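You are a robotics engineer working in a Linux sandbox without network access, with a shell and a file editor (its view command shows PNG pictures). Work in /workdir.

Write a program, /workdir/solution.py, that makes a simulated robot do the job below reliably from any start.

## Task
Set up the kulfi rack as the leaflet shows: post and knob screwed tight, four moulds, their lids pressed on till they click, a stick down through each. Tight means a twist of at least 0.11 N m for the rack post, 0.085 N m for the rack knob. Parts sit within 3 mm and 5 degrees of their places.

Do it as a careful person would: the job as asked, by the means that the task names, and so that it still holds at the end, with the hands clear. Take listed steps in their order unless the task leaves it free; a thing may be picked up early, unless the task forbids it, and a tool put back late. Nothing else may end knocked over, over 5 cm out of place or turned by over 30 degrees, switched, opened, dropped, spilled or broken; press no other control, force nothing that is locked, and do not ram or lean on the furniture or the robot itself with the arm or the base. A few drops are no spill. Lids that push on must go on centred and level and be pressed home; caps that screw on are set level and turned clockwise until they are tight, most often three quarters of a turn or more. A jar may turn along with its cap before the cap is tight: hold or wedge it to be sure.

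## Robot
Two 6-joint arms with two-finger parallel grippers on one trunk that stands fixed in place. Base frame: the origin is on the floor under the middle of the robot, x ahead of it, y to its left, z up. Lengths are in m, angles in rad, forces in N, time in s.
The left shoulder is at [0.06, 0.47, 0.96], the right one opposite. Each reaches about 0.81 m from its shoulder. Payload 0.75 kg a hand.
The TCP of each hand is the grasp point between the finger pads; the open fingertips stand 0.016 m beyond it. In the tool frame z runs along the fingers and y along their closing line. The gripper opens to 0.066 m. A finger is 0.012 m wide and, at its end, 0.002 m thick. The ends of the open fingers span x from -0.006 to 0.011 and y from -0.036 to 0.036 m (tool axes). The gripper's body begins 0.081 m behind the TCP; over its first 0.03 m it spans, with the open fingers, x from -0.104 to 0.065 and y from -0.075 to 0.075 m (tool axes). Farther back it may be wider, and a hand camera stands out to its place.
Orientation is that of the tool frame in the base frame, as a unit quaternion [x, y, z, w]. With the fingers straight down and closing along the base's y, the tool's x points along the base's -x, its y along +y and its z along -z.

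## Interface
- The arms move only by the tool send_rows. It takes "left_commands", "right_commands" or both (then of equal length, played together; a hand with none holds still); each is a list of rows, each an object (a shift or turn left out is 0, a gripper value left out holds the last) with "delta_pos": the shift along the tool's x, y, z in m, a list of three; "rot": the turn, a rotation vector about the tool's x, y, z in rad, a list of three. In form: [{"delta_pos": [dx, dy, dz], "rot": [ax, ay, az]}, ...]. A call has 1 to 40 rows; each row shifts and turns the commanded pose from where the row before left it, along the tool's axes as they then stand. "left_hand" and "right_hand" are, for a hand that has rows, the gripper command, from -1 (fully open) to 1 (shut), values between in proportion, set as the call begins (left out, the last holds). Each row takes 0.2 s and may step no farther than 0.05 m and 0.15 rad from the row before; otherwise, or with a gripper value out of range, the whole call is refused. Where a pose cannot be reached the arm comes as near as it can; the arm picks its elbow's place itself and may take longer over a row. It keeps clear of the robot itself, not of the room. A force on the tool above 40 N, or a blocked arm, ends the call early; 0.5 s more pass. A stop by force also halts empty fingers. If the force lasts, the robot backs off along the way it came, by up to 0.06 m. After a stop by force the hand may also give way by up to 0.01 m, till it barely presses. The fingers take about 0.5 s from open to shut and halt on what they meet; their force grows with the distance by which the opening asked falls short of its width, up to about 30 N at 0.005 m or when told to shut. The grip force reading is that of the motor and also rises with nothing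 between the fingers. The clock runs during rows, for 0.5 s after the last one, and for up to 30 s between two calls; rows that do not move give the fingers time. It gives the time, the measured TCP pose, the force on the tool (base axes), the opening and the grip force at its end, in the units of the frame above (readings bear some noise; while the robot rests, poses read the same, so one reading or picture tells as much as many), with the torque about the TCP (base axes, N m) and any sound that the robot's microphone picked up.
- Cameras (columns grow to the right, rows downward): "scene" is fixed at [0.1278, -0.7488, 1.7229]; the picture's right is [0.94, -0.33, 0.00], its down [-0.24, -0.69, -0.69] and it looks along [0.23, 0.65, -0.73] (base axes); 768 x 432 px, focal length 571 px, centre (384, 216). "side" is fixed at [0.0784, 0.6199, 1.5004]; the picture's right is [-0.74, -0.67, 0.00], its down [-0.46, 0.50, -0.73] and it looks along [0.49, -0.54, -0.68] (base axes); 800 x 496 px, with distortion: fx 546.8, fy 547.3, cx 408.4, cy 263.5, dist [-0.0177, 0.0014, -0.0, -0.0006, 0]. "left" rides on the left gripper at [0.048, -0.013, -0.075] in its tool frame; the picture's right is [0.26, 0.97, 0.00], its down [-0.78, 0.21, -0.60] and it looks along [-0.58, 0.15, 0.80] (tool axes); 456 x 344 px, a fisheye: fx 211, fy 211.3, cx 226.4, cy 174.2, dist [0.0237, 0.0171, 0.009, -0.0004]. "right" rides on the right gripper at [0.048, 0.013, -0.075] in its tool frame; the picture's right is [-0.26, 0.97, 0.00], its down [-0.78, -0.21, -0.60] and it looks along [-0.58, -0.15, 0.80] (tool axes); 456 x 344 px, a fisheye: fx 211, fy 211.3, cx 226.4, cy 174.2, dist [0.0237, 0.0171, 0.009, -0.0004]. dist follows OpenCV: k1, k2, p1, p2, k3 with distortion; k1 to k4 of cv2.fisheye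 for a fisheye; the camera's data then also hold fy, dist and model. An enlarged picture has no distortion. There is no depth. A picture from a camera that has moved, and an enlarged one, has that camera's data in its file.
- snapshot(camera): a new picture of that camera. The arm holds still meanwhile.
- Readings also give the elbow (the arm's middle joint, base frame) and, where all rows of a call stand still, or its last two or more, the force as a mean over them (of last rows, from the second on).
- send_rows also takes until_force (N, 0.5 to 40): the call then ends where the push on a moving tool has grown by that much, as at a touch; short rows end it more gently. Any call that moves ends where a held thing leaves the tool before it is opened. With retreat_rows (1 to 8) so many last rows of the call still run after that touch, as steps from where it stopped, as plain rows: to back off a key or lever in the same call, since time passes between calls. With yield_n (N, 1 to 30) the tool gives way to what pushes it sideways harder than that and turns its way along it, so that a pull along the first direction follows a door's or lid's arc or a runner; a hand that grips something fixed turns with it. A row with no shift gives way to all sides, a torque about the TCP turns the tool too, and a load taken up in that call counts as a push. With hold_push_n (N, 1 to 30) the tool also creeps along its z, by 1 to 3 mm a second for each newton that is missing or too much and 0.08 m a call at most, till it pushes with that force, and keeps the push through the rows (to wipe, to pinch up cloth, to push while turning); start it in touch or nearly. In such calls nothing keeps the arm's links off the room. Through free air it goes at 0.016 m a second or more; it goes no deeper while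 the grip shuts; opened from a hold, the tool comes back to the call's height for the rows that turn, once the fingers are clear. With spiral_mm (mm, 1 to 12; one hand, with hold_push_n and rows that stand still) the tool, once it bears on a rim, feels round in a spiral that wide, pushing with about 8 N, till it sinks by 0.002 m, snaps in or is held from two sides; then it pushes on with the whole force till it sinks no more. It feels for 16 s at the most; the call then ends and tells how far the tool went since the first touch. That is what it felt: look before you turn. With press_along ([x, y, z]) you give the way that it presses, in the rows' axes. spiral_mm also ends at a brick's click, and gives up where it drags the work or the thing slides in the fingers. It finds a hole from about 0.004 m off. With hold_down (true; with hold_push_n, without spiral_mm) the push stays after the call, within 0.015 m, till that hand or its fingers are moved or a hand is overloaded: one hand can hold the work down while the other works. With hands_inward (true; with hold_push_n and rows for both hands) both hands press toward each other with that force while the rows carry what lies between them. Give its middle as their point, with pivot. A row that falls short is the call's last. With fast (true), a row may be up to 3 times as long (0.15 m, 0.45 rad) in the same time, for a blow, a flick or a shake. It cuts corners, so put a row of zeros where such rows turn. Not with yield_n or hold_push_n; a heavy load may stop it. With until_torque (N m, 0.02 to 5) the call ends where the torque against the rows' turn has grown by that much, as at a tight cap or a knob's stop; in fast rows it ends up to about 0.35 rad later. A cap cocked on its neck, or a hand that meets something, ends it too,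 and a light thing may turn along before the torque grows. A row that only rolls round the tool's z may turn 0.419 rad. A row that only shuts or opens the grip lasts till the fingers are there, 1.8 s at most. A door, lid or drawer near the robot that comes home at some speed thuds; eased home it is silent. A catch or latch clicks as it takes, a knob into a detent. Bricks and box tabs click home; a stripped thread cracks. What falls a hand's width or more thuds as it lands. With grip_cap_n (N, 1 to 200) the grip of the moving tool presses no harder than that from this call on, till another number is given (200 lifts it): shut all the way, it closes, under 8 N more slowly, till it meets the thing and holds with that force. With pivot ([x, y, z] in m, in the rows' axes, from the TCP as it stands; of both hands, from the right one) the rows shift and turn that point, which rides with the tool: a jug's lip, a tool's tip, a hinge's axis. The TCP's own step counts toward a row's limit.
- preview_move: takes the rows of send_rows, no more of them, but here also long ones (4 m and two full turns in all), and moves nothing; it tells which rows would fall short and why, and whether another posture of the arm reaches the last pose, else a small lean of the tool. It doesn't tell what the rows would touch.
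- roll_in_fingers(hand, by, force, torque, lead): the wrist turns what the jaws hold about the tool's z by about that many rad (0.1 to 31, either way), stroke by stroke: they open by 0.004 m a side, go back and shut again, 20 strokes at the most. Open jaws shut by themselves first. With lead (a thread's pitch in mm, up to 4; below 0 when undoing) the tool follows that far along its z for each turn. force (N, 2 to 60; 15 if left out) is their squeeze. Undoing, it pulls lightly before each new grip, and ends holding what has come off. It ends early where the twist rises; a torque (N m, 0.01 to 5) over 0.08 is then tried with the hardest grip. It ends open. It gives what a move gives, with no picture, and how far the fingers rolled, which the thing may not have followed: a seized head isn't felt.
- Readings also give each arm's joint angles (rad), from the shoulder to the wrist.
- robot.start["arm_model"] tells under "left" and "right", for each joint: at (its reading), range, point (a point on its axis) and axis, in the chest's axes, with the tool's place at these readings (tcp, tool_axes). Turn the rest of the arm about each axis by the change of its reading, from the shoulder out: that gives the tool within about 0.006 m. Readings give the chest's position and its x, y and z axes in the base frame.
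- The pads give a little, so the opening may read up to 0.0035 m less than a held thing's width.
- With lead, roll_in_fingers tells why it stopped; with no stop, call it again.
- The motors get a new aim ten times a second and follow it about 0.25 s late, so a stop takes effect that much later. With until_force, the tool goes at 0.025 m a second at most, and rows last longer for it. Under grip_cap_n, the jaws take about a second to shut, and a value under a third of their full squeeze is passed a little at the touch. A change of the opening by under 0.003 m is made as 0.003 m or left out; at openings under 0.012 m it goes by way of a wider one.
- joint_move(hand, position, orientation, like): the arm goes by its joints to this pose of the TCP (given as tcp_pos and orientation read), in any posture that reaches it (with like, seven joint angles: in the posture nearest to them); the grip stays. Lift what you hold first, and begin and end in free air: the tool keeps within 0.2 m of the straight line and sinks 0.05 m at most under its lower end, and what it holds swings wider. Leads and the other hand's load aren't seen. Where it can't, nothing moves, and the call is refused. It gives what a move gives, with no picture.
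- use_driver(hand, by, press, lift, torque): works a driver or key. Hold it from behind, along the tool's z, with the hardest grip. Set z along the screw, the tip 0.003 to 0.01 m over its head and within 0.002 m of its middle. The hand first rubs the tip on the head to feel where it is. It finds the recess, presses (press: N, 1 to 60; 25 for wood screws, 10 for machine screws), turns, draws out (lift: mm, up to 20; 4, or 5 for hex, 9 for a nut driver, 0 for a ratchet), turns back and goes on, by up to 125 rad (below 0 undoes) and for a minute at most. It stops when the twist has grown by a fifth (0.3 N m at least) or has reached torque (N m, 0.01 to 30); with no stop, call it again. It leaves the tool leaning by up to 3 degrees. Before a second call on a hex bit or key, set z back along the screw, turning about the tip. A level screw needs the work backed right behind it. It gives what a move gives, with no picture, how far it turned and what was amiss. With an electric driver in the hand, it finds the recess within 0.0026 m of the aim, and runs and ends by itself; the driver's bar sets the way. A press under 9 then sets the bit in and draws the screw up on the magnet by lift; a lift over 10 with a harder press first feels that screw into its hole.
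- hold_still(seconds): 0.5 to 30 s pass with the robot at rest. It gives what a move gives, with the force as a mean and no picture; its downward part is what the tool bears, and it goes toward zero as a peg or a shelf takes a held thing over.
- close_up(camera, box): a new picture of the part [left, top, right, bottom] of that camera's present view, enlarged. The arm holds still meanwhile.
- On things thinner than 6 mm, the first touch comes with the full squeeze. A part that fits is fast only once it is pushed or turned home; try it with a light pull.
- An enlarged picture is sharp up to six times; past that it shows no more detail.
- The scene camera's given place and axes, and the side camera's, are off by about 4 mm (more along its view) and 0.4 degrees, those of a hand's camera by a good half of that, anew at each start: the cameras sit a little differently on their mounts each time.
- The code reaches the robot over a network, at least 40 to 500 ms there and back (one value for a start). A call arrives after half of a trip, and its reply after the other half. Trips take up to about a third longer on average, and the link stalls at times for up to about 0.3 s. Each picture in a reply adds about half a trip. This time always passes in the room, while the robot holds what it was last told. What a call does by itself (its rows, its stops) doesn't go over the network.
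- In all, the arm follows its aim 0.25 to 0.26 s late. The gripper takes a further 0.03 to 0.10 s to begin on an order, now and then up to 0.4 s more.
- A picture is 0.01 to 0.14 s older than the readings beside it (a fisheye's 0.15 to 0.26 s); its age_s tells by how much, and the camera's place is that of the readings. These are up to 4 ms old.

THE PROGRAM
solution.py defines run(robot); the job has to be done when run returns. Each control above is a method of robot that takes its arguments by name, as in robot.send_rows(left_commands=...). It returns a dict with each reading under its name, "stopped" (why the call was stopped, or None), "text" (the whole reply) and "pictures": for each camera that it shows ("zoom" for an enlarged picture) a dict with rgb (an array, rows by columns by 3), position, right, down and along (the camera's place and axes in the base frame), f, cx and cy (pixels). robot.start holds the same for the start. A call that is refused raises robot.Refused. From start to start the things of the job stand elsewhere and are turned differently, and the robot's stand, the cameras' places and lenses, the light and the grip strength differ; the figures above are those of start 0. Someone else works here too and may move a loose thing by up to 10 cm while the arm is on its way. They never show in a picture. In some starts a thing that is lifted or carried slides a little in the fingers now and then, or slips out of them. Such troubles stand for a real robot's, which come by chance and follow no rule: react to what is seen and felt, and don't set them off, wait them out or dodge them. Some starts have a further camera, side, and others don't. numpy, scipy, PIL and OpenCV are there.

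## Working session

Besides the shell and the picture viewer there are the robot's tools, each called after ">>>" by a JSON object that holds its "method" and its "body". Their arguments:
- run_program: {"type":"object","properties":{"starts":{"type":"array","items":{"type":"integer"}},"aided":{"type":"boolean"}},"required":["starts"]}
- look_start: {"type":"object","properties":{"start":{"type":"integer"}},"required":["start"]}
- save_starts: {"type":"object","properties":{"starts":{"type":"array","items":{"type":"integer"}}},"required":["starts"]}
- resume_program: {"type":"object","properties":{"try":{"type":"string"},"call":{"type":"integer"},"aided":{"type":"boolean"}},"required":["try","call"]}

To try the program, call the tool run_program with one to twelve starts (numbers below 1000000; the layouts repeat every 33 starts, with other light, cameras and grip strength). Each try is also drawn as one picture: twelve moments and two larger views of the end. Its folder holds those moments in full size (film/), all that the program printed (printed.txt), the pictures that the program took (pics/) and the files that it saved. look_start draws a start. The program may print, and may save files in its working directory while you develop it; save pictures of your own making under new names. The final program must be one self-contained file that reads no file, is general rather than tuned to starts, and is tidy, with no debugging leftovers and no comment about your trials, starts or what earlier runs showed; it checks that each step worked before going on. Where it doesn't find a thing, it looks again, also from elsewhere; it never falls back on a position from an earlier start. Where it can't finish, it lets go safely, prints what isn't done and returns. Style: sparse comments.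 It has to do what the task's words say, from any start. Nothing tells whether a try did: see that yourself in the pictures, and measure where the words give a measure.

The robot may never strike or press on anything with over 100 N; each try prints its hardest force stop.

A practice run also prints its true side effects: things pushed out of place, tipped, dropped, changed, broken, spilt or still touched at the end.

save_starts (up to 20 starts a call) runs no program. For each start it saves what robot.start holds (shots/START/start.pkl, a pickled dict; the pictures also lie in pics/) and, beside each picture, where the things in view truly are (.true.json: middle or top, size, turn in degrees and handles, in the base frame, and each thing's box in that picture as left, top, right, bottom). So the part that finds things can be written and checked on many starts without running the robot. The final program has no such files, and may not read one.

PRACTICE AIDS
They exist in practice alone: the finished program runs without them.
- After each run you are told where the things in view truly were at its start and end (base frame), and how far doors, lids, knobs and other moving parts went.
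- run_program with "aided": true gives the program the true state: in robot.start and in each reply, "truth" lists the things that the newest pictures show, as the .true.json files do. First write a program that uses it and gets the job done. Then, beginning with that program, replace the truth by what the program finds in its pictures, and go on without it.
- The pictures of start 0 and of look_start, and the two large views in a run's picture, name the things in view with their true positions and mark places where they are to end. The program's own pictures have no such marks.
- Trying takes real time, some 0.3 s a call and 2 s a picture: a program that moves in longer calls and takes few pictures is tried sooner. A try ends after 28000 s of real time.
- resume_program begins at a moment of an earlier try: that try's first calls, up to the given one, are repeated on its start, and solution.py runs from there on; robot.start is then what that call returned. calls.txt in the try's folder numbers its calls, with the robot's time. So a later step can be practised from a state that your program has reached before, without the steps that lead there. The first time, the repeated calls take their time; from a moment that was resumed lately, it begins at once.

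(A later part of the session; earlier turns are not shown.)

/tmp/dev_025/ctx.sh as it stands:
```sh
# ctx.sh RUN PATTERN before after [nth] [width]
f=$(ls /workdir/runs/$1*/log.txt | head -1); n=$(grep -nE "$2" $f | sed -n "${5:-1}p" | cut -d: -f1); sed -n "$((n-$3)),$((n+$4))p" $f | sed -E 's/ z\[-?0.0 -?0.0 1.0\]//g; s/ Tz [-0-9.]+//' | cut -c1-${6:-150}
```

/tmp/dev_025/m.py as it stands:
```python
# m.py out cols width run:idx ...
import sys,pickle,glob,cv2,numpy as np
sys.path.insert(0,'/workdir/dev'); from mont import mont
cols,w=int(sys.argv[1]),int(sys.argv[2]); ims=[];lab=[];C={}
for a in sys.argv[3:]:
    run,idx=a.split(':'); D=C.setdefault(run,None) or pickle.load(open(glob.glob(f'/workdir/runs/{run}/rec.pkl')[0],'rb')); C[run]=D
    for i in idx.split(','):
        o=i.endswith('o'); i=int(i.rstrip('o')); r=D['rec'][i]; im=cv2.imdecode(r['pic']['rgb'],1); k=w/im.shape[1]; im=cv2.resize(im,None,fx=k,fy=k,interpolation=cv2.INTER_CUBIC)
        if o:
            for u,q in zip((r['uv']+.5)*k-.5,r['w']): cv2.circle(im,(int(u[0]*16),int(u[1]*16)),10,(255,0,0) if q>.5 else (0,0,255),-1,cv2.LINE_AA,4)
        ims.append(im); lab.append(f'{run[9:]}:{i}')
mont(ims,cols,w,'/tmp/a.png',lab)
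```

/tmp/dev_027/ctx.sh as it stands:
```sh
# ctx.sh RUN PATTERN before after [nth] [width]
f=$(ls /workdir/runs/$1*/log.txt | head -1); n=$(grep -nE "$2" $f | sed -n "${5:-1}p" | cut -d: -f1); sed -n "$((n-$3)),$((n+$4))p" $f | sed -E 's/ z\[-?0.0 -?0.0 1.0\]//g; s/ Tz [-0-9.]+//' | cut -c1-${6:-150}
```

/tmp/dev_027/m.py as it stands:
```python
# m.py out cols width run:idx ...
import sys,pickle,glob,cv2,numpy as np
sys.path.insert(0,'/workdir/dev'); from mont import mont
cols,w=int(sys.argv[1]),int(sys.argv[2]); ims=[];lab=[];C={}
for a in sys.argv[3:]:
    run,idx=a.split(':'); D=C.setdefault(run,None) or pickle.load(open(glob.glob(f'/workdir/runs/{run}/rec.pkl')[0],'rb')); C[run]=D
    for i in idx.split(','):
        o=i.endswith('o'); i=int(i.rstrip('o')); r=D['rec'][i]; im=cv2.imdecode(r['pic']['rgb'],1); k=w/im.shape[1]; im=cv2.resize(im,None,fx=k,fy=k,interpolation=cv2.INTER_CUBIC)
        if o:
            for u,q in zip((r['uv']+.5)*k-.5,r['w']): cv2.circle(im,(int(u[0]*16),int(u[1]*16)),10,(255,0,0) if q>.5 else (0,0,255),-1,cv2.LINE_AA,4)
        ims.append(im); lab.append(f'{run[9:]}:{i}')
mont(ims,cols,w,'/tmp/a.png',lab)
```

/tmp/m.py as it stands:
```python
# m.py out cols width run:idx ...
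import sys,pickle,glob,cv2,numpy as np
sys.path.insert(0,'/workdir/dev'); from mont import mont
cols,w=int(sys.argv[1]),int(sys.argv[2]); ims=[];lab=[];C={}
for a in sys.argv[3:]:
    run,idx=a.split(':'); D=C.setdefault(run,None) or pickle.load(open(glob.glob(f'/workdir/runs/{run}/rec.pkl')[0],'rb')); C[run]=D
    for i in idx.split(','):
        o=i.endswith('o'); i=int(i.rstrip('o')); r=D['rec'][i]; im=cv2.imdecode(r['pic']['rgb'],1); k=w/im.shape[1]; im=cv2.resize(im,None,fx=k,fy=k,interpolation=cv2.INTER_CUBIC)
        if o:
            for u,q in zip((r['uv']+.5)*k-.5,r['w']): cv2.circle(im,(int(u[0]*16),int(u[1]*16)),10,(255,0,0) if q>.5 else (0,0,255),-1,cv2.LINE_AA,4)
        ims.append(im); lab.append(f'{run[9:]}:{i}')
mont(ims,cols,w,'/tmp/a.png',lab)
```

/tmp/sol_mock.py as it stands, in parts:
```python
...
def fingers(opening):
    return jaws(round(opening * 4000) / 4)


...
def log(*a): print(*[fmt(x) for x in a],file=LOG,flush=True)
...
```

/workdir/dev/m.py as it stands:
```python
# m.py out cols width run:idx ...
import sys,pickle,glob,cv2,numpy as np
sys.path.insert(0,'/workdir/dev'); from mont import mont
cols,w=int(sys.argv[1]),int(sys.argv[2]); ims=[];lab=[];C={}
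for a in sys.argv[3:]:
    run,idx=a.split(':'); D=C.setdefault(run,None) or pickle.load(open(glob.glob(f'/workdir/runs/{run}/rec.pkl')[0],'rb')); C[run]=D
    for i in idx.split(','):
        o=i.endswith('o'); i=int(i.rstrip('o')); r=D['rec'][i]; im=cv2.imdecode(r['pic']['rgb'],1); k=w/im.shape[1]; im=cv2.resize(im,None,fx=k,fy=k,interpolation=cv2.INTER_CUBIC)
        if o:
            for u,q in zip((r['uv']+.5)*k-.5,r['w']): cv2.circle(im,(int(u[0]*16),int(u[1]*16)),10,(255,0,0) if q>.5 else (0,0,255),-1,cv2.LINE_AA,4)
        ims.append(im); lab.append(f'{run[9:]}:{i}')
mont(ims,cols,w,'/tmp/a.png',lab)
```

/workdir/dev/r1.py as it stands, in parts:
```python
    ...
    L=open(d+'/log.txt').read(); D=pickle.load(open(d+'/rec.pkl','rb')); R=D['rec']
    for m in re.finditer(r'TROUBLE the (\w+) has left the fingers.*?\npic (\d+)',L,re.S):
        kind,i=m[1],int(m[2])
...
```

```bash
cd /workdir; for d in runs/028_*; do echo "== $d"; grep -E 'HOOK|TROUBLE|## LOC|## GYM|## clear|## turn' $d/log.txt | sed -E 's/ z\[[^]]*\]//g; s/^## //; s/TROUBLE the/T/' | cut -c1-120; done
```

```text
== runs/028_start1
LOC lid pic 8 8 true (((0.324 -0.468 0.753) 0)) LOST
LOC lid pic 9 10 true (((0.324 -0.468 0.753) 0)) err [-1. -1. -0.] lean 0
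clear lid <[374.8 -174.5 742.0]> right <[328.2 -250.9 742.0]> 0.179
HOOK drop stick <[474.8 -199.8 862.5]>
T stick has left the fingers
LOC stick pic 22 23 true (((0.453 -0.272 0.744) 90)) err [-1. -3.  0.] lean 90
GYM Stick True 29
HOOK drop stick <[458.7 -205.5 798.9]>
T stick has left the fingers
LOC stick pic 27 28 true (((0.446 -0.267 0.744) 90)) err [-1. -3.  1.] lean 90
T stick has left the fingers
LOC stick pic 31 32 true (((0.445 -0.274 0.744) 90)) err [-2. -2.  2.] lean 90
T stick is not where it was
LOC stick pic 35 36 true (((0.488 -0.186 0.744) 90)) err [-1. -3.  0.] lean 91
GYM Stick True 107
HOOK drop stick <[415.7 -74.8 833.3]>
T stick has left the fingers
LOC stick pic 40 41 true (((0.438 -0.117 0.84) 90)) LOST
LOC stick pic 42 43 true (((0.438 -0.117 0.84) 90)) LOST
LOC stick pic 44 45 true (((0.438 -0.117 0.84) 90)) LOST
LOC stick pic 46 48 true (((0.438 -0.117 0.84) 90)) LOST
LOC stick pic 49 52 true (((0.438 -0.117 0.84) 90)) LOST
LOC stick pic 53 53 true (((0.438 -0.117 0.84) 90)) LOST
LOC stick pic 54 54 true (((0.438 -0.117 0.84) 90)) LOST
LOC stick pic 55 55 true (((0.438 -0.117 0.84) 90)) LOST
LOC stick pic 56 56 true (((0.438 -0.117 0.84) 90)) LOST
LOC stick pic 57 57 true (((0.438 -0.117 0.84) 90)) LOST
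LOC stick pic 58 58 true (((0.438 -0.117 0.84) 90)) LOST
TROUBLE a stick is not to be found
LOC stick pic 59 60 true (((0.438 -0.117 0.84) 90)) LOST
LOC stick pic 61 63 true (((0.438 -0.117 0.84) 90)) LOST
LOC stick pic 64 64 true (((0.438 -0.117 0.84) 90)) LOST
LOC stick pic 65 66 true (((0.438 -0.117 0.84) 90)) LOST
LOC stick pic 67 69 true (((0.438 -0.117 0.84) 90)) LOST
LOC stick pic 70 70 true (((0.438 -0.117 0.84) 90)) LOST
LOC stick pic 71 71 true (((0.438 -0.117 0.84) 90)) LOST
LOC stick pic 72 72 true (((0.438 -0.117 0.84) 90)) LOST
LOC stick pic 73 73 true (((0.438 -0.117 0.84) 90)) LOST
LOC stick pic 74 74 true (((0.438 -0.117 0.84) 90)) LOST
LOC stick pic 75 75 true (((0.438 -0.117 0.84) 90)) LOST
TROUBLE a stick is not to be found
LOC stick pic 76 76 true (((0.438 -0.117 0.84) 90)) LOST
LOC stick pic 77 79 true (((0.438 -0.117 0.84) 90)) LOST
LOC stick pic 80 80 true (((0.438 -0.117 0.84) 90)) LOST
LOC stick pic 81 83 true (((0.438 -0.117 0.84) 90)) LOST
LOC stick pic 84 86 true (((0.438 -0.117 0.84) 90)) LOST
LOC stick pic 87 87 true (((0.438 -0.117 0.84) 90)) LOST
LOC stick pic 88 88 true (((0.438 -0.117 0.84) 90)) LOST
LOC stick pic 89 89 true (((0.438 -0.117 0.84) 90)) LOST
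LOC stick pic 90 90 true (((0.438 -0.117 0.84) 90)) LOST
LOC stick pic 91 91 true (((0.438 -0.117 0.84) 90)) LOST
LOC stick pic 92 92 true (((0.438 -0.117 0.84) 90)) LOST
TROUBLE a stick is not to be found
LOC stick pic 93 94 true (((0.438 -0.117 0.84) 90)) LOST
LOC stick pic 95 97 true (((0.438 -0.117 0.84) 90)) LOST
LOC stick pic 98 98 true (((0.438 -0.117 0.84) 90)) LOST
LOC stick pic 99 100 true (((0.438 -0.117 0.84) 90)) LOST
LOC stick pic 101 104 true (((0.438 -0.117 0.84) 90)) LOST
LOC stick pic 105 105 true (((0.438 -0.117 0.84) 90)) LOST
LOC stick pic 106 106 true (((0.438 -0.117 0.84) 90)) LOST
LOC stick pic 107 107 true (((0.438 -0.117 0.84) 90)) LOST
LOC stick pic 108 108 true (((0.438 -0.117 0.84) 90)) LOST
LOC stick pic 109 109 true (((0.438 -0.117 0.84) 90)) LOST
LOC stick pic 110 110 true (((0.438 -0.117 0.84) 90)) LOST
TROUBLE a stick is not to be found
LOC stick pic 111 112 true (((0.438 -0.117 0.84) 90)) LOST
LOC stick pic 113 114 true (((0.438 -0.117 0.84) 90)) LOST
LOC stick pic 115 115 true (((0.438 -0.117 0.84) 90)) LOST
LOC stick pic 116 117 true (((0.438 -0.117 0.84) 90)) LOST
LOC stick pic 118 121 true (((0.438 -0.117 0.84) 90)) LOST
LOC stick pic 122 122 true (((0.438 -0.117 0.84) 90)) LOST
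LOC stick pic 123 123 true (((0.438 -0.117 0.84) 90)) LOST
LOC stick pic 124 124 true (((0.438 -0.117 0.84) 90)) LOST
LOC stick pic 125 125 true (((0.438 -0.117 0.84) 90)) LOST
LOC stick pic 126 126 true (((0.438 -0.117 0.84) 90)) LOST
LOC stick pic 127 127 true (((0.438 -0.117 0.84) 90)) LOST
TROUBLE a stick is not to be found
LOC stick pic 128 128 true (((0.438 -0.117 0.84) 90)) LOST
LOC stick pic 129 130 true (((0.438 -0.117 0.84) 90)) LOST
LOC stick pic 131 131 true (((0.438 -0.117 0.84) 90)) LOST
LOC stick pic 132 134 true (((0.438 -0.117 0.84) 90)) LOST
LOC stick pic 135 137 true (((0.438 -0.117 0.84) 90)) LOST
LOC stick pic 138 138 true (((0.438 -0.117 0.84) 90)) LOST
LOC stick pic 139 139 true (((0.438 -0.117 0.84) 90)) LOST
LOC stick pic 140 140 true (((0.438 -0.117 0.84) 90)) LOST
LOC stick pic 141 141 true (((0.438 -0.117 0.84) 90)) LOST
LOC stick pic 142 142 true (((0.438 -0.117 0.84) 90)) LOST
LOC stick pic 143 143 true (((0.438 -0.117 0.84) 90)) LOST
TROUBLE a stick is not to be found
GYM Stick False 547
LOC stick pic 144 145 true (((0.438 -0.117 0.84) 90)) LOST
LOC stick pic 146 147 true (((0.438 -0.117 0.84) 90)) LOST
LOC stick pic 148 148 true (((0.438 -0.117 0.84) 90)) LOST
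LOC stick pic 149 150 true (((0.438 -0.117 0.84) 90)) LOST
LOC stick pic 151 153 true (((0.438 -0.117 0.84) 90)) LOST
LOC stick pic 154 154 true (((0.438 -0.117 0.84) 90)) LOST
LOC stick pic 155 155 true (((0.438 -0.117 0.84) 90)) LOST
LOC stick pic 156 156 true (((0.438 -0.117 0.84) 90)) LOST
LOC stick pic 157 157 true (((0.438 -0.117 0.84) 90)) LOST
LOC stick pic 158 158 true (((0.438 -0.117 0.84) 90)) LOST
LOC stick pic 159 159 true (((0.438 -0.117 0.84) 90)) LOST
TROUBLE a stick is not to be found
LOC stick pic 160 161 true (((0.438 -0.117 0.84) 90)) LOST
LOC stick pic 162 163 true (((0.438 -0.117 0.84) 90)) LOST
LOC stick pic 164 164 true (((0.438 -0.117 0.84) 90)) LOST
LOC stick pic 165 166 true (((0.438 -0.117 0.84) 90)) LOST
LOC stick pic 167 169 true (((0.438 -0.117 0.84) 90)) LOST
LOC stick pic 170 170 true (((0.438 -0.117 0.84) 90)) LOST
LOC stick pic 171 171 true (((0.438 -0.117 0.84) 90)) LOST
LOC stick pic 172 172 true (((0.438 -0.117 0.84) 90)) LOST
LOC stick pic 173 173 true (((0.438 -0.117 0.84) 90)) LOST
LOC stick pic 174 174 true (((0.438 -0.117 0.84) 90)) LOST
LOC stick pic 175 175 true (((0.438 -0.117 0.84) 90)) LOST
TROUBLE a stick is not to be found
HOOK drop lid <[349.1 -217.0 819.0]>
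T lid has left the fingers
LOC lid pic 179 180 true (((0.35 -0.214 0.753) 0)) err [-1. -4.  0.] lean 0
GYM Lid True 27
HOOK drop lid <[368.0 -180.7 822.6]>
T lid has left the fingers
LOC lid pic 184 185 true (((0.369 -0.19 0.756) 7)) err [-3. -8. -3.] lean 0
GYM Lid True 29
HOOK drop lid <[365.1 -206.7 803.0]>
T lid has left the fingers
LOC lid pic 189 190 true (((0.37 -0.193 0.756) 6)) err [ -3. -12.  -3.] lean 0
GYM Lid True 26
clear lid <[365.6 -206.1 800.5]> right <[388.2 -270.9 742.0]> 0.15
== runs/028_start13
clear lid <[367.7 -183.4 742.0]> right <[327.0 -255.4 742.0]> 0.165
HOOK drop stick <[578.5 -373.3 799.1]>
T stick has left the fingers
LOC stick pic 19 20 true (((0.579 -0.37 0.809) 0)) err [-2. -6.  1.] lean 0
GYM Stick True 27
HOOK drop stick <[556.2 -327.6 816.3]>
T stick has left the fingers
LOC stick pic 24 25 true (((0.559 -0.252 0.744) 90)) LOST
LOC stick pic 26 28 true (((0.559 -0.252 0.744) 90)) err [-1. -5. -1.] lean 90
TROUBLE no way to take a stick
LOC stick pic 29 32 true (((0.559 -0.252 0.744) 90)) err [ -5. -24.   3.] lean 89
GYM Stick True 77
HOOK drop stick <[547.9 -341.0 805.4]>
T stick has left the fingers
LOC stick pic 36 37 true (((0.558 -0.252 0.744) 90)) err [-1. -5. -1.] lean 90
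TROUBLE no way to take a stick
LOC stick pic 38 40 true (((0.558 -0.252 0.744) 90)) err [-2. -4. -1.] lean 90
TROUBLE no way to take a stick
LOC stick pic 41 44 true (((0.558 -0.252 0.744) 90)) err [-2. -5. -1.] lean 90
GYM Stick True 65
clear stick <[545.4 -324.3 799.0]> right <[389.1 -300.8 744.5]> 4.87
LOC stick pic 50 53 true (((0.449 -0.331 0.744) 90)) err [-2. -7. -1.] lean 91
TROUBLE a lid has moved
HOOK drop lid <[342.9 -222.2 817.1]>
T lid has left the fingers
LOC lid pic 58 59 true (((0.345 -0.216 0.753) 0)) err [-3. -5. -0.] lean 0
GYM Lid True 23
HOOK drop lid <[370.1 -176.1 838.0]>
GYM Lid True 0
HOOK drop lid <[401.3 -114.8 870.0]>
T lid has left the fingers
LOC lid pic 63 65 true (((0.396 -0.111 0.849) 0)) err [-2. -4.  0.] lean 0
GYM Lid True 39
clear lid <[395.4 -115.6 895.0]> left <[327.0 144.6 742.0]> 5.66
HOOK drop post <[361.2 22.6 819.3]>
T post has left the fingers
LOC post pic 74 74 true (((0.362 0.027 0.796) 0)) LOST
LOC post pic 75 75 true (((0.362 0.027 0.796) 0)) LOST
LOC post pic 76 78 true (((0.362 0.027 0.796) 0)) err [ -48. -120.   44.] lean 87
T post is not where it was
LOC post pic 80 80 true (((0.362 0.027 0.796) 0)) LOST
LOC post pic 81 83 true (((0.362 0.027 0.796) 0)) LOST
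LOC post pic 84 84 true (((0.362 0.027 0.796) 0)) LOST
LOC post pic 85 85 true (((0.362 0.027 0.796) 0)) LOST
LOC post pic 86 86 true (((0.362 0.027 0.796) 0)) LOST
LOC post pic 87 87 true (((0.362 0.027 0.796) 0)) LOST
LOC post pic 88 88 true (((0.362 0.027 0.796) 0)) LOST
LOC post pic 89 89 true (((0.362 0.027 0.796) 0)) LOST
LOC post pic 90 90 true (((0.362 0.027 0.796) 0)) LOST
LOC post pic 91 91 true (((0.362 0.027 0.796) 0)) LOST
LOC post pic 92 92 true (((0.362 0.027 0.796) 0)) LOST
TROUBLE a post is not to be found
LOC post pic 93 93 true (((0.362 0.027 0.796) 0)) LOST
LOC post pic 94 96 true (((0.362 0.027 0.796) 0)) LOST
LOC post pic 97 97 true (((0.362 0.027 0.796) 0)) LOST
LOC post pic 98 98 true (((0.362 0.027 0.796) 0)) LOST
LOC post pic 99 99 true (((0.362 0.027 0.796) 0)) LOST
LOC post pic 100 100 true (((0.362 0.027 0.796) 0)) LOST
LOC post pic 101 101 true (((0.362 0.027 0.796) 0)) LOST
LOC post pic 102 102 true (((0.362 0.027 0.796) 0)) LOST
LOC post pic 103 103 true (((0.362 0.027 0.796) 0)) LOST
LOC post pic 104 104 true (((0.362 0.027 0.796) 0)) LOST
LOC post pic 105 105 true (((0.362 0.027 0.796) 0)) LOST
TROUBLE a post is not to be found
LOC post pic 106 106 true (((0.362 0.027 0.796) 0)) LOST
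LOC post pic 107 108 true (((0.362 0.027 0.796) 0)) LOST
LOC post pic 109 109 true (((0.176 0.034 0.056) 87)) LOST
LOC post pic 110 110 true (((0.176 0.034 0.056) 87)) LOST
LOC post pic 111 111 true (((0.176 0.034 0.056) 87)) LOST
LOC post pic 112 112 true (((0.176 0.034 0.056) 87)) LOST
LOC post pic 113 113 true (((0.176 0.034 0.056) 87)) LOST
LOC post pic 114 114 true (((0.176 0.034 0.056) 87)) LOST
LOC post pic 115 115 true (((0.176 0.034 0.056) 87)) LOST
LOC post pic 116 116 true (((0.176 0.034 0.056) 87)) LOST
LOC post pic 117 117 true (((0.176 0.034 0.056) 87)) LOST
TROUBLE a post is not to be found
LOC post pic 118 118 true (((0.176 0.034 0.056) 87)) LOST
LOC post pic 119 121 true (((0.176 0.034 0.056) 87)) LOST
LOC post pic 122 122 true (((0.176 0.034 0.056) 87)) LOST
LOC post pic 123 123 true (((0.176 0.034 0.056) 87)) LOST
LOC post pic 124 124 true (((0.176 0.034 0.056) 87)) LOST
LOC post pic 125 125 true (((0.176 0.034 0.056) 87)) LOST
LOC post pic 126 126 true (((0.176 0.034 0.056) 87)) LOST
LOC post pic 127 127 true (((0.176 0.034 0.056) 87)) LOST
LOC post pic 128 128 true (((0.176 0.034 0.056) 87)) LOST
LOC post pic 129 129 true (((0.176 0.034 0.056) 87)) LOST
LOC post pic 130 130 true (((0.176 0.034 0.056) 87)) LOST
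TROUBLE a post is not to be found
LOC post pic 131 131 true (((0.176 0.034 0.056) 87)) LOST
LOC post pic 132 135 true (((0.176 0.034 0.056) 87)) LOST
LOC post pic 136 136 true (((0.176 0.034 0.056) 87)) LOST
LOC post pic 137 137 true (((0.176 0.034 0.056) 87)) LOST
LOC post pic 138 138 true (((0.176 0.034 0.056) 87)) LOST
LOC post pic 139 139 true (((0.176 0.034 0.056) 87)) LOST
LOC post pic 140 140 true (((0.176 0.034 0.056) 87)) LOST
LOC post pic 141 141 true (((0.176 0.034 0.056) 87)) LOST
LOC post pic 142 142 true (((0.176 0.034 0.056) 87)) LOST
LOC post pic 143 143 true (((0.176 0.034 0.056) 87)) LOST
LOC post pic 144 144 true (((0.176 0.034 0.056) 87)) LOST
TROUBLE a post is not to be found
GYM Post False 299
LOC post pic 145 145 true (((0.176 0.034 0.056) 87)) LOST
LOC post pic 146 147 true (((0.176 0.034 0.056) 87)) LOST
LOC post pic 148 148 true (((0.176 0.034 0.056) 87)) LOST
LOC post pic 149 149 true (((0.176 0.034 0.056) 87)) LOST
LOC post pic 150 150 true (((0.176 0.034 0.056) 87)) LOST
LOC post pic 151 151 true (((0.176 0.034 0.056) 87)) LOST
LOC post pic 152 152 true (((0.176 0.034 0.056) 87)) LOST
LOC post pic 153 153 true (((0.176 0.034 0.056) 87)) LOST
LOC post pic 154 154 true (((0.176 0.034 0.056) 87)) LOST
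LOC post pic 155 155 true (((0.176 0.034 0.056) 87)) LOST
LOC post pic 156 156 true (((0.176 0.034 0.056) 87)) LOST
TROUBLE a post is not to be found
LOC post pic 157 157 true (((0.176 0.034 0.056) 87)) LOST
LOC post pic 158 159 true (((0.176 0.034 0.056) 87)) LOST
LOC post pic 160 160 true (((0.176 0.034 0.056) 87)) LOST
LOC post pic 161 161 true (((0.176 0.034 0.056) 87)) LOST
LOC post pic 162 162 true (((0.176 0.034 0.056) 87)) LOST
LOC post pic 163 163 true (((0.176 0.034 0.056) 87)) LOST
LOC post pic 164 164 true (((0.176 0.034 0.056) 87)) LOST
LOC post pic 165 165 true (((0.176 0.034 0.056) 87)) LOST
LOC post pic 166 166 true (((0.176 0.034 0.056) 87)) LOST
LOC post pic 167 167 true (((0.176 0.034 0.056) 87)) LOST
LOC post pic 168 168 true (((0.176 0.034 0.056) 87)) LOST
TROUBLE a post is not to be found
HOOK drop stick <[576.9 -411.6 799.6]>
T stick has left the fingers
LOC stick pic 172 173 true (((0.579 -0.405 0.81) 1)) err [-3. -6. -0.] lean 1
GYM Stick True 22
HOOK drop stick <[462.3 -178.2 871.5]>
T stick has left the fingers
LOC stick pic 177 178 true (((0.422 -0.214 0.748) 93)) err [-3. -6. -0.] lean 94
TROUBLE no way to take a stick
LOC stick pic 179 180 true (((0.422 -0.214 0.748) 93)) err [  25. -123.   -5.] lean 90
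LOC stick pic 180 180 true (((0.422 -0.214 0.748) 93)) LOST
LOC stick pic 181 182 true (((0.422 -0.214 0.748) 93)) err [-2. -6. -0.] lean 92
T fingers missed the stick
LOC stick pic 185 186 true (((0.428 -0.219 0.744) 90)) err [-3. -6.  0.] lean 90
TROUBLE no way to take a stick
LOC stick pic 187 188 true (((0.428 -0.219 0.744) 90)) err [  19. -118.   -1.] lean 90
LOC stick pic 188 188 true (((0.428 -0.219 0.744) 90)) LOST
LOC stick pic 189 189 true (((0.428 -0.219 0.744) 90)) LOST
LOC stick pic 190 190 true (((0.428 -0.219 0.744) 90)) LOST
LOC stick pic 191 191 true (((0.428 -0.219 0.744) 90)) LOST
LOC stick pic 192 192 true (((0.428 -0.219 0.744) 90)) LOST
LOC stick pic 193 196 true (((0.428 -0.219 0.744) 90)) err [181. -48.  29.] lean 115
T stick is not where it was
LOC stick pic 198 201 true (((0.428 -0.219 0.744) 90)) LOST
LOC stick pic 202 202 true (((0.428 -0.219 0.744) 90)) LOST
LOC stick pic 203 203 true (((0.428 -0.219 0.744) 90)) LOST
LOC stick pic 204 207 true (((0.428 -0.219 0.744) 90)) LOST
LOC stick pic 208 208 true (((0.428 -0.219 0.744) 90)) LOST
LOC stick pic 209 209 true (((0.428 -0.219 0.744) 90)) LOST
LOC stick pic 210 210 true (((0.428 -0.219 0.744) 90)) LOST
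LOC stick pic 211 211 true (((0.428 -0.219 0.744) 90)) LOST
LOC stick pic 212 212 true (((0.428 -0.219 0.744) 90)) LOST
LOC stick pic 213 213 true (((0.428 -0.219 0.744) 90)) LOST
LOC stick pic 214 214 true (((0.428 -0.219 0.744) 90)) LOST
TROUBLE a stick is not to be found
LOC stick pic 215 218 true (((0.428 -0.219 0.744) 90)) LOST
LOC stick pic 219 219 true (((0.428 -0.219 0.744) 90)) LOST
LOC stick pic 220 220 true (((0.428 -0.219 0.744) 90)) LOST
LOC stick pic 221 224 true (((0.428 -0.219 0.744) 90)) LOST
LOC stick pic 225 225 true (((0.428 -0.219 0.744) 90)) LOST
LOC stick pic 226 226 true (((0.428 -0.219 0.744) 90)) LOST
LOC stick pic 227 227 true (((0.428 -0.219 0.744) 90)) LOST
LOC stick pic 228 228 true (((0.428 -0.219 0.744) 90)) LOST
LOC stick pic 229 229 true (((0.428 -0.219 0.744) 90)) LOST
LOC stick pic 230 230 true (((0.428 -0.219 0.744) 90)) LOST
LOC stick pic 231 231 true (((0.428 -0.219 0.744) 90)) LOST
TROUBLE a stick is not to be found
GYM Stick False 237
LOC stick pic 232 233 true (((0.428 -0.219 0.744) 90)) LOST
LOC stick pic 234 234 true (((0.428 -0.219 0.744) 90)) LOST
LOC stick pic 235 235 true (((0.428 -0.219 0.744) 90)) LOST
LOC stick pic 236 239 true (((0.428 -0.219 0.744) 90)) LOST
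LOC stick pic 240 240 true (((0.428 -0.219 0.744) 90)) LOST
LOC stick pic 241 241 true (((0.428 -0.219 0.744) 90)) LOST
LOC stick pic 242 242 true (((0.428 -0.219 0.744) 90)) LOST
LOC stick pic 243 243 true (((0.428 -0.219 0.744) 90)) LOST
LOC stick pic 244 244 true (((0.428 -0.219 0.744) 90)) LOST
LOC stick pic 245 245 true (((0.428 -0.219 0.744) 90)) LOST
LOC stick pic 246 246 true (((0.428 -0.219 0.744) 90)) LOST
TROUBLE a stick is not to be found
LOC stick pic 247 248 true (((0.428 -0.219 0.744) 90)) LOST
LOC stick pic 249 249 true (((0.428 -0.219 0.744) 90)) LOST
LOC stick pic 250 250 true (((0.428 -0.219 0.744) 90)) LOST
LOC stick pic 251 254 true (((0.428 -0.219 0.744) 90)) LOST
LOC stick pic 255 255 true (((0.428 -0.219 0.744) 90)) LOST
LOC stick pic 256 256 true (((0.428 -0.219 0.744) 90)) LOST
LOC stick pic 257 257 true (((0.428 -0.219 0.744) 90)) LOST
LOC stick pic 258 258 true (((0.428 -0.219 0.744) 90)) LOST
LOC stick pic 259 259 true (((0.428 -0.219 0.744) 90)) LOST
LOC stick pic 260 261 true (((0.428 -0.219 0.744) 90)) LOST
LOC stick pic 262 262 true (((0.428 -0.219 0.744) 90)) LOST
TROUBLE a stick is not to be found
== runs/028_start16
HOOK drop stick <[523.7 -252.4 809.0]>
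T stick has left the fingers
LOC stick pic 14 16 true (((0.525 -0.256 0.849) 10)) LOST
LOC stick pic 17 19 true (((0.525 -0.256 0.849) 10)) LOST
LOC stick pic 20 22 true (((0.525 -0.256 0.849) 10)) LOST
LOC stick pic 23 23 true (((0.525 -0.256 0.849) 10)) LOST
LOC stick pic 24 28 true (((0.525 -0.256 0.849) 10)) LOST
LOC stick pic 29 30 true (((0.525 -0.256 0.849) 10)) LOST
LOC stick pic 31 31 true (((0.525 -0.256 0.849) 10)) LOST
LOC stick pic 32 34 true (((0.525 -0.256 0.849) 10)) LOST
LOC stick pic 35 38 true (((0.525 -0.256 0.849) 10)) err [-109.  623. -109.] lean 90
T fingers missed the stick
LOC stick pic 41 41 true (((0.525 -0.256 0.849) 10)) LOST
LOC stick pic 42 42 true (((0.525 -0.256 0.849) 10)) LOST
LOC stick pic 43 43 true (((0.525 -0.256 0.849) 10)) LOST
LOC stick pic 44 44 true (((0.525 -0.256 0.849) 10)) LOST
LOC stick pic 45 45 true (((0.525 -0.256 0.849) 10)) LOST
LOC stick pic 46 49 true (((0.525 -0.256 0.849) 10)) LOST
LOC stick pic 50 52 true (((0.525 -0.256 0.849) 10)) LOST
LOC stick pic 53 56 true (((0.525 -0.256 0.849) 10)) LOST
LOC stick pic 57 57 true (((0.525 -0.256 0.849) 10)) LOST
LOC stick pic 58 59 true (((0.525 -0.256 0.849) 10)) LOST
LOC stick pic 60 60 true (((0.525 -0.256 0.849) 10)) LOST
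TROUBLE a stick is not to be found
LOC stick pic 61 61 true (((0.525 -0.256 0.849) 10)) LOST
LOC stick pic 62 62 true (((0.525 -0.256 0.849) 10)) LOST
LOC stick pic 63 63 true (((0.525 -0.256 0.849) 10)) LOST
LOC stick pic 64 64 true (((0.525 -0.256 0.849) 10)) LOST
LOC stick pic 65 65 true (((0.525 -0.256 0.849) 10)) LOST
LOC stick pic 66 69 true (((0.525 -0.256 0.849) 10)) LOST
LOC stick pic 70 71 true (((0.525 -0.256 0.849) 10)) LOST
LOC stick pic 72 75 true (((0.525 -0.256 0.849) 10)) LOST
LOC stick pic 76 76 true (((0.525 -0.256 0.849) 10)) LOST
LOC stick pic 77 78 true (((0.525 -0.256 0.849) 10)) LOST
LOC stick pic 79 79 true (((0.525 -0.256 0.849) 10)) LOST
TROUBLE a stick is not to be found
LOC stick pic 80 80 true (((0.525 -0.256 0.849) 10)) LOST
LOC stick pic 81 81 true (((0.525 -0.256 0.849) 10)) LOST
LOC stick pic 82 82 true (((0.525 -0.256 0.849) 10)) LOST
LOC stick pic 83 83 true (((0.525 -0.256 0.849) 10)) LOST
LOC stick pic 84 84 true (((0.525 -0.256 0.849) 10)) LOST
LOC stick pic 85 89 true (((0.525 -0.256 0.849) 10)) LOST
LOC stick pic 90 92 true (((0.525 -0.256 0.849) 10)) LOST
LOC stick pic 93 95 true (((0.525 -0.256 0.849) 10)) LOST
LOC stick pic 96 96 true (((0.525 -0.256 0.849) 10)) LOST
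LOC stick pic 97 98 true (((0.525 -0.256 0.849) 10)) LOST
LOC stick pic 99 99 true (((0.525 -0.256 0.849) 10)) LOST
TROUBLE a stick is not to be found
LOC stick pic 100 100 true (((0.525 -0.256 0.849) 10)) LOST
LOC stick pic 101 101 true (((0.525 -0.256 0.849) 10)) LOST
LOC stick pic 102 102 true (((0.525 -0.256 0.849) 10)) LOST
LOC stick pic 103 103 true (((0.525 -0.256 0.849) 10)) LOST
LOC stick pic 104 104 true (((0.525 -0.256 0.849) 10)) LOST
LOC stick pic 105 108 true (((0.525 -0.256 0.849) 10)) LOST
LOC stick pic 109 110 true (((0.525 -0.256 0.849) 10)) LOST
LOC stick pic 111 112 true (((0.525 -0.256 0.849) 10)) LOST
LOC stick pic 113 113 true (((0.588 -0.277 0.76) 115)) LOST
LOC stick pic 114 116 true (((0.588 -0.277 0.76) 115)) err [-14.  86.   5.] lean 67
TROUBLE no way to take a stick
LOC stick pic 117 119 true (((0.588 -0.277 0.76) 115)) LOST
LOC stick pic 120 122 true (((0.588 -0.277 0.76) 115)) LOST
LOC stick pic 123 124 true (((0.588 -0.277 0.76) 115)) LOST
LOC stick pic 125 128 true (((0.588 -0.277 0.76) 115)) LOST
LOC stick pic 129 129 true (((0.588 -0.277 0.76) 115)) LOST
LOC stick pic 130 130 true (((0.588 -0.277 0.76) 115)) LOST
LOC stick pic 131 134 true (((0.588 -0.277 0.76) 115)) err [-350.  348.  -26.] lean 90
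TROUBLE no way to take a stick
GYM Stick False 740
LOC stick pic 135 135 true (((0.588 -0.277 0.76) 115)) LOST
LOC stick pic 136 137 true (((0.588 -0.277 0.76) 115)) err [-70. -29. -16.] lean 90
HOOK drop lid <[447.0 -218.7 839.7]>
T lid has left the fingers
LOC lid pic 141 142 true (((0.449 -0.22 0.753) 0)) err [ 4.  1. -0.] lean 0
GYM Lid True 28
HOOK drop lid <[433.1 -151.8 844.4]>
T lid has left the fingers
LOC lid pic 146 147 true (((0.431 -0.157 0.849) 0)) err [ 3. -2.  1.] lean 0
GYM Lid True 42
HOOK drop lid <[431.3 -155.7 895.2]>
T lid has left the fingers
LOC lid pic 151 153 true (((0.43 -0.156 0.849) 0)) err [3. 0. 0.] lean 0
GYM Lid True 52
TROUBLE no way to put a part aside
TROUBLE no way to put a part aside
== runs/028_start62
LOC lid pic 8 8 true (((0.26 -0.161 0.753) 0)) LOST
LOC lid pic 9 10 true (((0.26 -0.161 0.753) 0)) err [-4. -1. -0.] lean 0
clear lid <[327.3 -65.0 742.0]> right <[315.6 -242.4 742.0]> 0.356
HOOK drop stick <[520.7 -275.4 802.7]>
T stick has left the fingers
LOC stick pic 22 24 true (((0.493 -0.222 0.744) 90)) err [-3. -3. -0.] lean 91
TROUBLE no way to take a stick
LOC stick pic 25 26 true (((0.493 -0.222 0.744) 90)) err [-4. -4.  3.] lean 91
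TROUBLE no way to take a stick
LOC stick pic 27 28 true (((0.493 -0.222 0.744) 90)) err [-4. -3.  2.] lean 92
TROUBLE no way to take a stick
LOC stick pic 29 30 true (((0.493 -0.222 0.744) 90)) err [-4. -4.  3.] lean 91
TROUBLE no way to take a stick
LOC stick pic 31 32 true (((0.493 -0.222 0.744) 90)) err [-4. -5.  4.] lean 91
TROUBLE no way to take a stick
LOC stick pic 33 34 true (((0.493 -0.222 0.744) 90)) err [-3. -3. -0.] lean 91
TROUBLE no way to take a stick
GYM Stick False 88
LOC stick pic 35 36 true (((0.493 -0.222 0.744) 90)) err [-4. -3.  0.] lean 91
HOOK drop lid <[519.2 -436.6 799.9]>
T lid has left the fingers
LOC lid pic 40 41 true (((0.524 -0.433 0.753) 0)) err [-3. -4.  0.] lean 0
GYM Lid True 25
HOOK drop lid <[448.6 -164.1 854.1]>
T lid has left the fingers
LOC lid pic 45 46 true (((0.511 -0.184 0.753) 180)) err [-4. -2.  0.] lean 175
TROUBLE no way to take an overturned lid
LOC lid pic 47 48 true (((0.511 -0.184 0.753) 180)) err [-3. -1.  1.] lean 0
T fingers missed the lid
LOC lid pic 51 52 true (((0.509 -0.188 0.753) 180)) err [-2. -1.  0.] lean 0
T fingers missed the lid
LOC lid pic 55 56 true (((0.508 -0.188 0.753) 180)) err [-2.  0.  0.] lean 0
T fingers missed the lid
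LOC lid pic 59 60 true (((0.507 -0.192 0.753) 180)) err [-0. -0.  1.] lean 0
T fingers missed the lid
LOC lid pic 63 64 true (((0.507 -0.192 0.753) 180)) err [0. 0. 1.] lean 0
T fingers missed the lid
GYM Lid False 169
LOC lid pic 67 68 true (((0.507 -0.192 0.753) 180)) err [-0.  1.  0.] lean 0
HOOK drop post <[301.1 127.6 796.0]>
T post has left the fingers
LOC post pic 72 73 true (((0.294 0.071 0.765) 107)) err [-3. -2. -2.] lean 104
GYM Post True 40
HOOK drop post <[298.0 120.7 830.1]>
T post has left the fingers
LOC post pic 77 78 true (((0.292 0.069 0.765) 106)) err [-4. -2. -4.] lean 104
GYM Post True 41
clear post <[293.9 120.4 830.2]> right <[317.9 -413.6 748.5]> 5.69
LOC post pic 84 85 true (((0.341 -0.361 0.752) 86)) err [-6. -3.  1.] lean 86
HOOK drop stick <[471.0 -180.2 856.1]>
T stick has left the fingers
    ok=s.attempt(partial(s.take,kind),6); log('## GYM',kind.__name__,ok,round(NOW[0]-t)); res.append(kind.__name__+'-+'[
```

```bash
cd /workdir; cat > dev/ev.sh <<'EOF'
# ev.sh RUNGLOB : compact event list
for d in /workdir/runs/$1*; do echo "== ${d##*/}"; grep -E 'HOOK|TROUBLE|## LOC|## GYM|## clear|## turn|MOVED|Error' $d/log.txt | grep -v 'left the fingers.*xx' | sed -E 's/ z\[[^]]*\]//g; s/^## //; s/TROUBLE (the|a)?/T/; s/true \(+/@/; s/\)+//g' | awk '/LOST$/{k=$2" "$6" "$7" "$8; if(k==last){n++;next}; last=k} !/LOST$|not to be found/{last=""} /not to be found/{if(nf++)next} {if(n)printf " (+%d)",n; n=0; printf "\n%s",substr($0,1,100)}'; echo; done
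EOF
cat dev/slides.py; python3 dev/slides.py 027 | cut -c1-170 | head -60
```

```text
import sys,re
run=sys.argv[1]; sys.argv=sys.argv[:1]
exec(open('/workdir/dev/dbg.py').read())
for d in sorted(glob.glob(f'/workdir/runs/{run}*')):
    R=pickle.load(open(d+'/rec.pkl','rb'))['rec']; last={}; out=[]
    for i,r in enumerate(R):
        if 'bodies' not in r: continue
        E=Pose(*r['eye']); H=Pose(*r['hand']); held=None
        for k,(n,p,M) in enumerate(r['bodies']):
            g=dict(post=.087,knob=.02,mould=.0135,lid=.018,stick=.123).get(n)
            w=dict(post=.022,knob=.036,mould=.0438,lid=.0146,stick=.005).get(n)
            if g and np.linalg.norm(Pose(p,M)@(Z*g)-H.p)<.022 and r['op']<w+.03:
                c=E.inv@Pose(p,M); held=(n,c@(Z*g),c.z,r['op']<w+.002,r['t'],p[2])
        a=last.get(r['arm']); last[r['arm']]=held
        if a and held and a[0]==held[0] and held[3] and a[3]:
            s=np.linalg.norm(held[1]-a[1])*1000; t=np.degrees(np.arccos(min(1,held[2]@a[2])))
            if s>3 or t>5: out.append(f'{i}:{held[0]} {s:.0f}mm {t:.0f}deg')
    print(d[-9:],*out,sep=' | ')
start1001 | 151:lid 1mm 6deg | 161:stick 4mm 0deg
start1008 | 47:knob 4mm 0deg | 235:stick 5mm 0deg | 237:stick 4mm 0deg | 249:stick 3mm 0deg | 267:stick 5mm 0deg | 285:stick 3mm 2deg | 289:stick 4mm 1deg
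start1009 | 65:mould 4mm 3deg
start1011 | 50:knob 4mm 1deg | 144:lid 1mm 6deg
start1012 | 197:stick 3mm 0deg | 213:stick 4mm 0deg
start1014
start1015 | 205:stick 3mm 1deg | 233:stick 3mm 3deg | 269:stick 6mm 1deg
start1016 | 183:stick 5mm 1deg
start1018 | 204:stick 4mm 1deg | 220:stick 4mm 0deg
start1020 | 45:knob 4mm 1deg
_start995 | 220:stick 3mm 0deg | 222:stick 4mm 0deg
_start996 | 190:stick 4mm 0deg
```

```bash
cd /workdir; python3 dev/m.py 3 500 028_start1:40,41,43 028_start62:45,46,48 028_start13:74,76 028_start62:24; sh dev/ctx.sh 028_start1 'LOC stick pic 40 41' 22 0 | grep -E 'found|refine|watch' | cut -c1-170;  sh dev/ctx.sh 028_start62 'LOC lid pic 45 46' 14 0 1 220 | grep -E 'found|refine|watch'; sh dev/ctx.sh 028_start62 'LOC lid pic 47 48' 10 0 1 220| grep -E 'found|refine|watch'
```

```text
watch right 3.43 False
  refine 1 stick <[578.3 -405.8 742.0]> (-0.24) 0.24 (0)
  refine 1 stick <[346.2 77.6 742.0] z[0.179 0.099 0.979]> (-0.07 -0.04 -0.12 -0.08 -0.17 -0.24 -0.24 -0.24 -0.24 -0.24 -0.24 -0.24 -0.24 -0.24 -0.24 
  found stick 0.326 <[473.9 -130.2 744.5] z[-0.383 0.924 0.0]>
  refine 1 stick <[456.2 -136.9 790.1] z[-0.24 0.937 -0.252]> (0.5 0.41 0.5 0.61 0.62 0.49) 0.08 (0.452)
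watch right 2.06 False
  refine 2 stick <[419.0 -11.6 781.4] z[0.343 -0.887 -0.308]> (-0.16 -0.15 0.09 0 -0.08 0.11) 0.232 (0.358 0)
  found stick 0.197 <[455.9 -88.2 744.5] z[-0.383 0.924 0.0]>
  found stick 0.183 <[383.3 -151.3 744.5] z[0.382 0.924 0.0]>
  found stick 0.158 <[434.5 -116.4 840.8] z[-0.248 0.969 0.001]>
  found stick 0.127 <[466.2 -177.0 840.8] z[-0.372 0.928 0.001]>
  found stick 0.0712 <[431.9 -68.0 840.9] z[-0.92 0.393 -0.003]>
  refine 1 stick <[342.6 -151.3 759.3] z[-0.004 -0.002 1.0]> (-0.27) 0.273 (0)
  refine 1 stick <[342.1 -75.2 760.4] z[-0.03 0.063 0.998]> (-0.11) 0.271 (0)
  refine 1 stick <[419.5 -151.0 759.7] z[0.085 0.119 0.989]> (-0.09) 0.251 (0)
  refine 1 stick <[420.5 -76.7 759.6] z[-0.007 -0.007 1.0]> (-0.03) 0.252 (0.0516)
watch right 4.22 False
  found lid 0.893 <[512.8 -179.1 742.0]>
  refine 1 lid <[511.6 -179.0 742.0]> (0.79) -0.16 (1)
watch right 2 False
  refine 2 lid <[511.0 -179.8 742.1]> (0.54) -0.16 (1 1)
  refine 1 lid <[511.0 -179.8 742.2] z[-0.078 -0.086 0.993]> (0.81) -0.149 (0.977)
  refine 2 lid <[507.7 -185.5 764.4] z[-0.034 -0.075 -0.997]> (0.67 0.83) -0.16 (1 1)
watch right 1.11 True
  found lid 1 <[509.8 -188.1 742.0]>
  refine 1 lid <[509.1 -187.8 742.2]> (0.73) -0.16 (1)
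watch right 2 False
  refine 2 lid <[508.2 -185.4 742.7]> (0.73) -0.16 (1 1)
```

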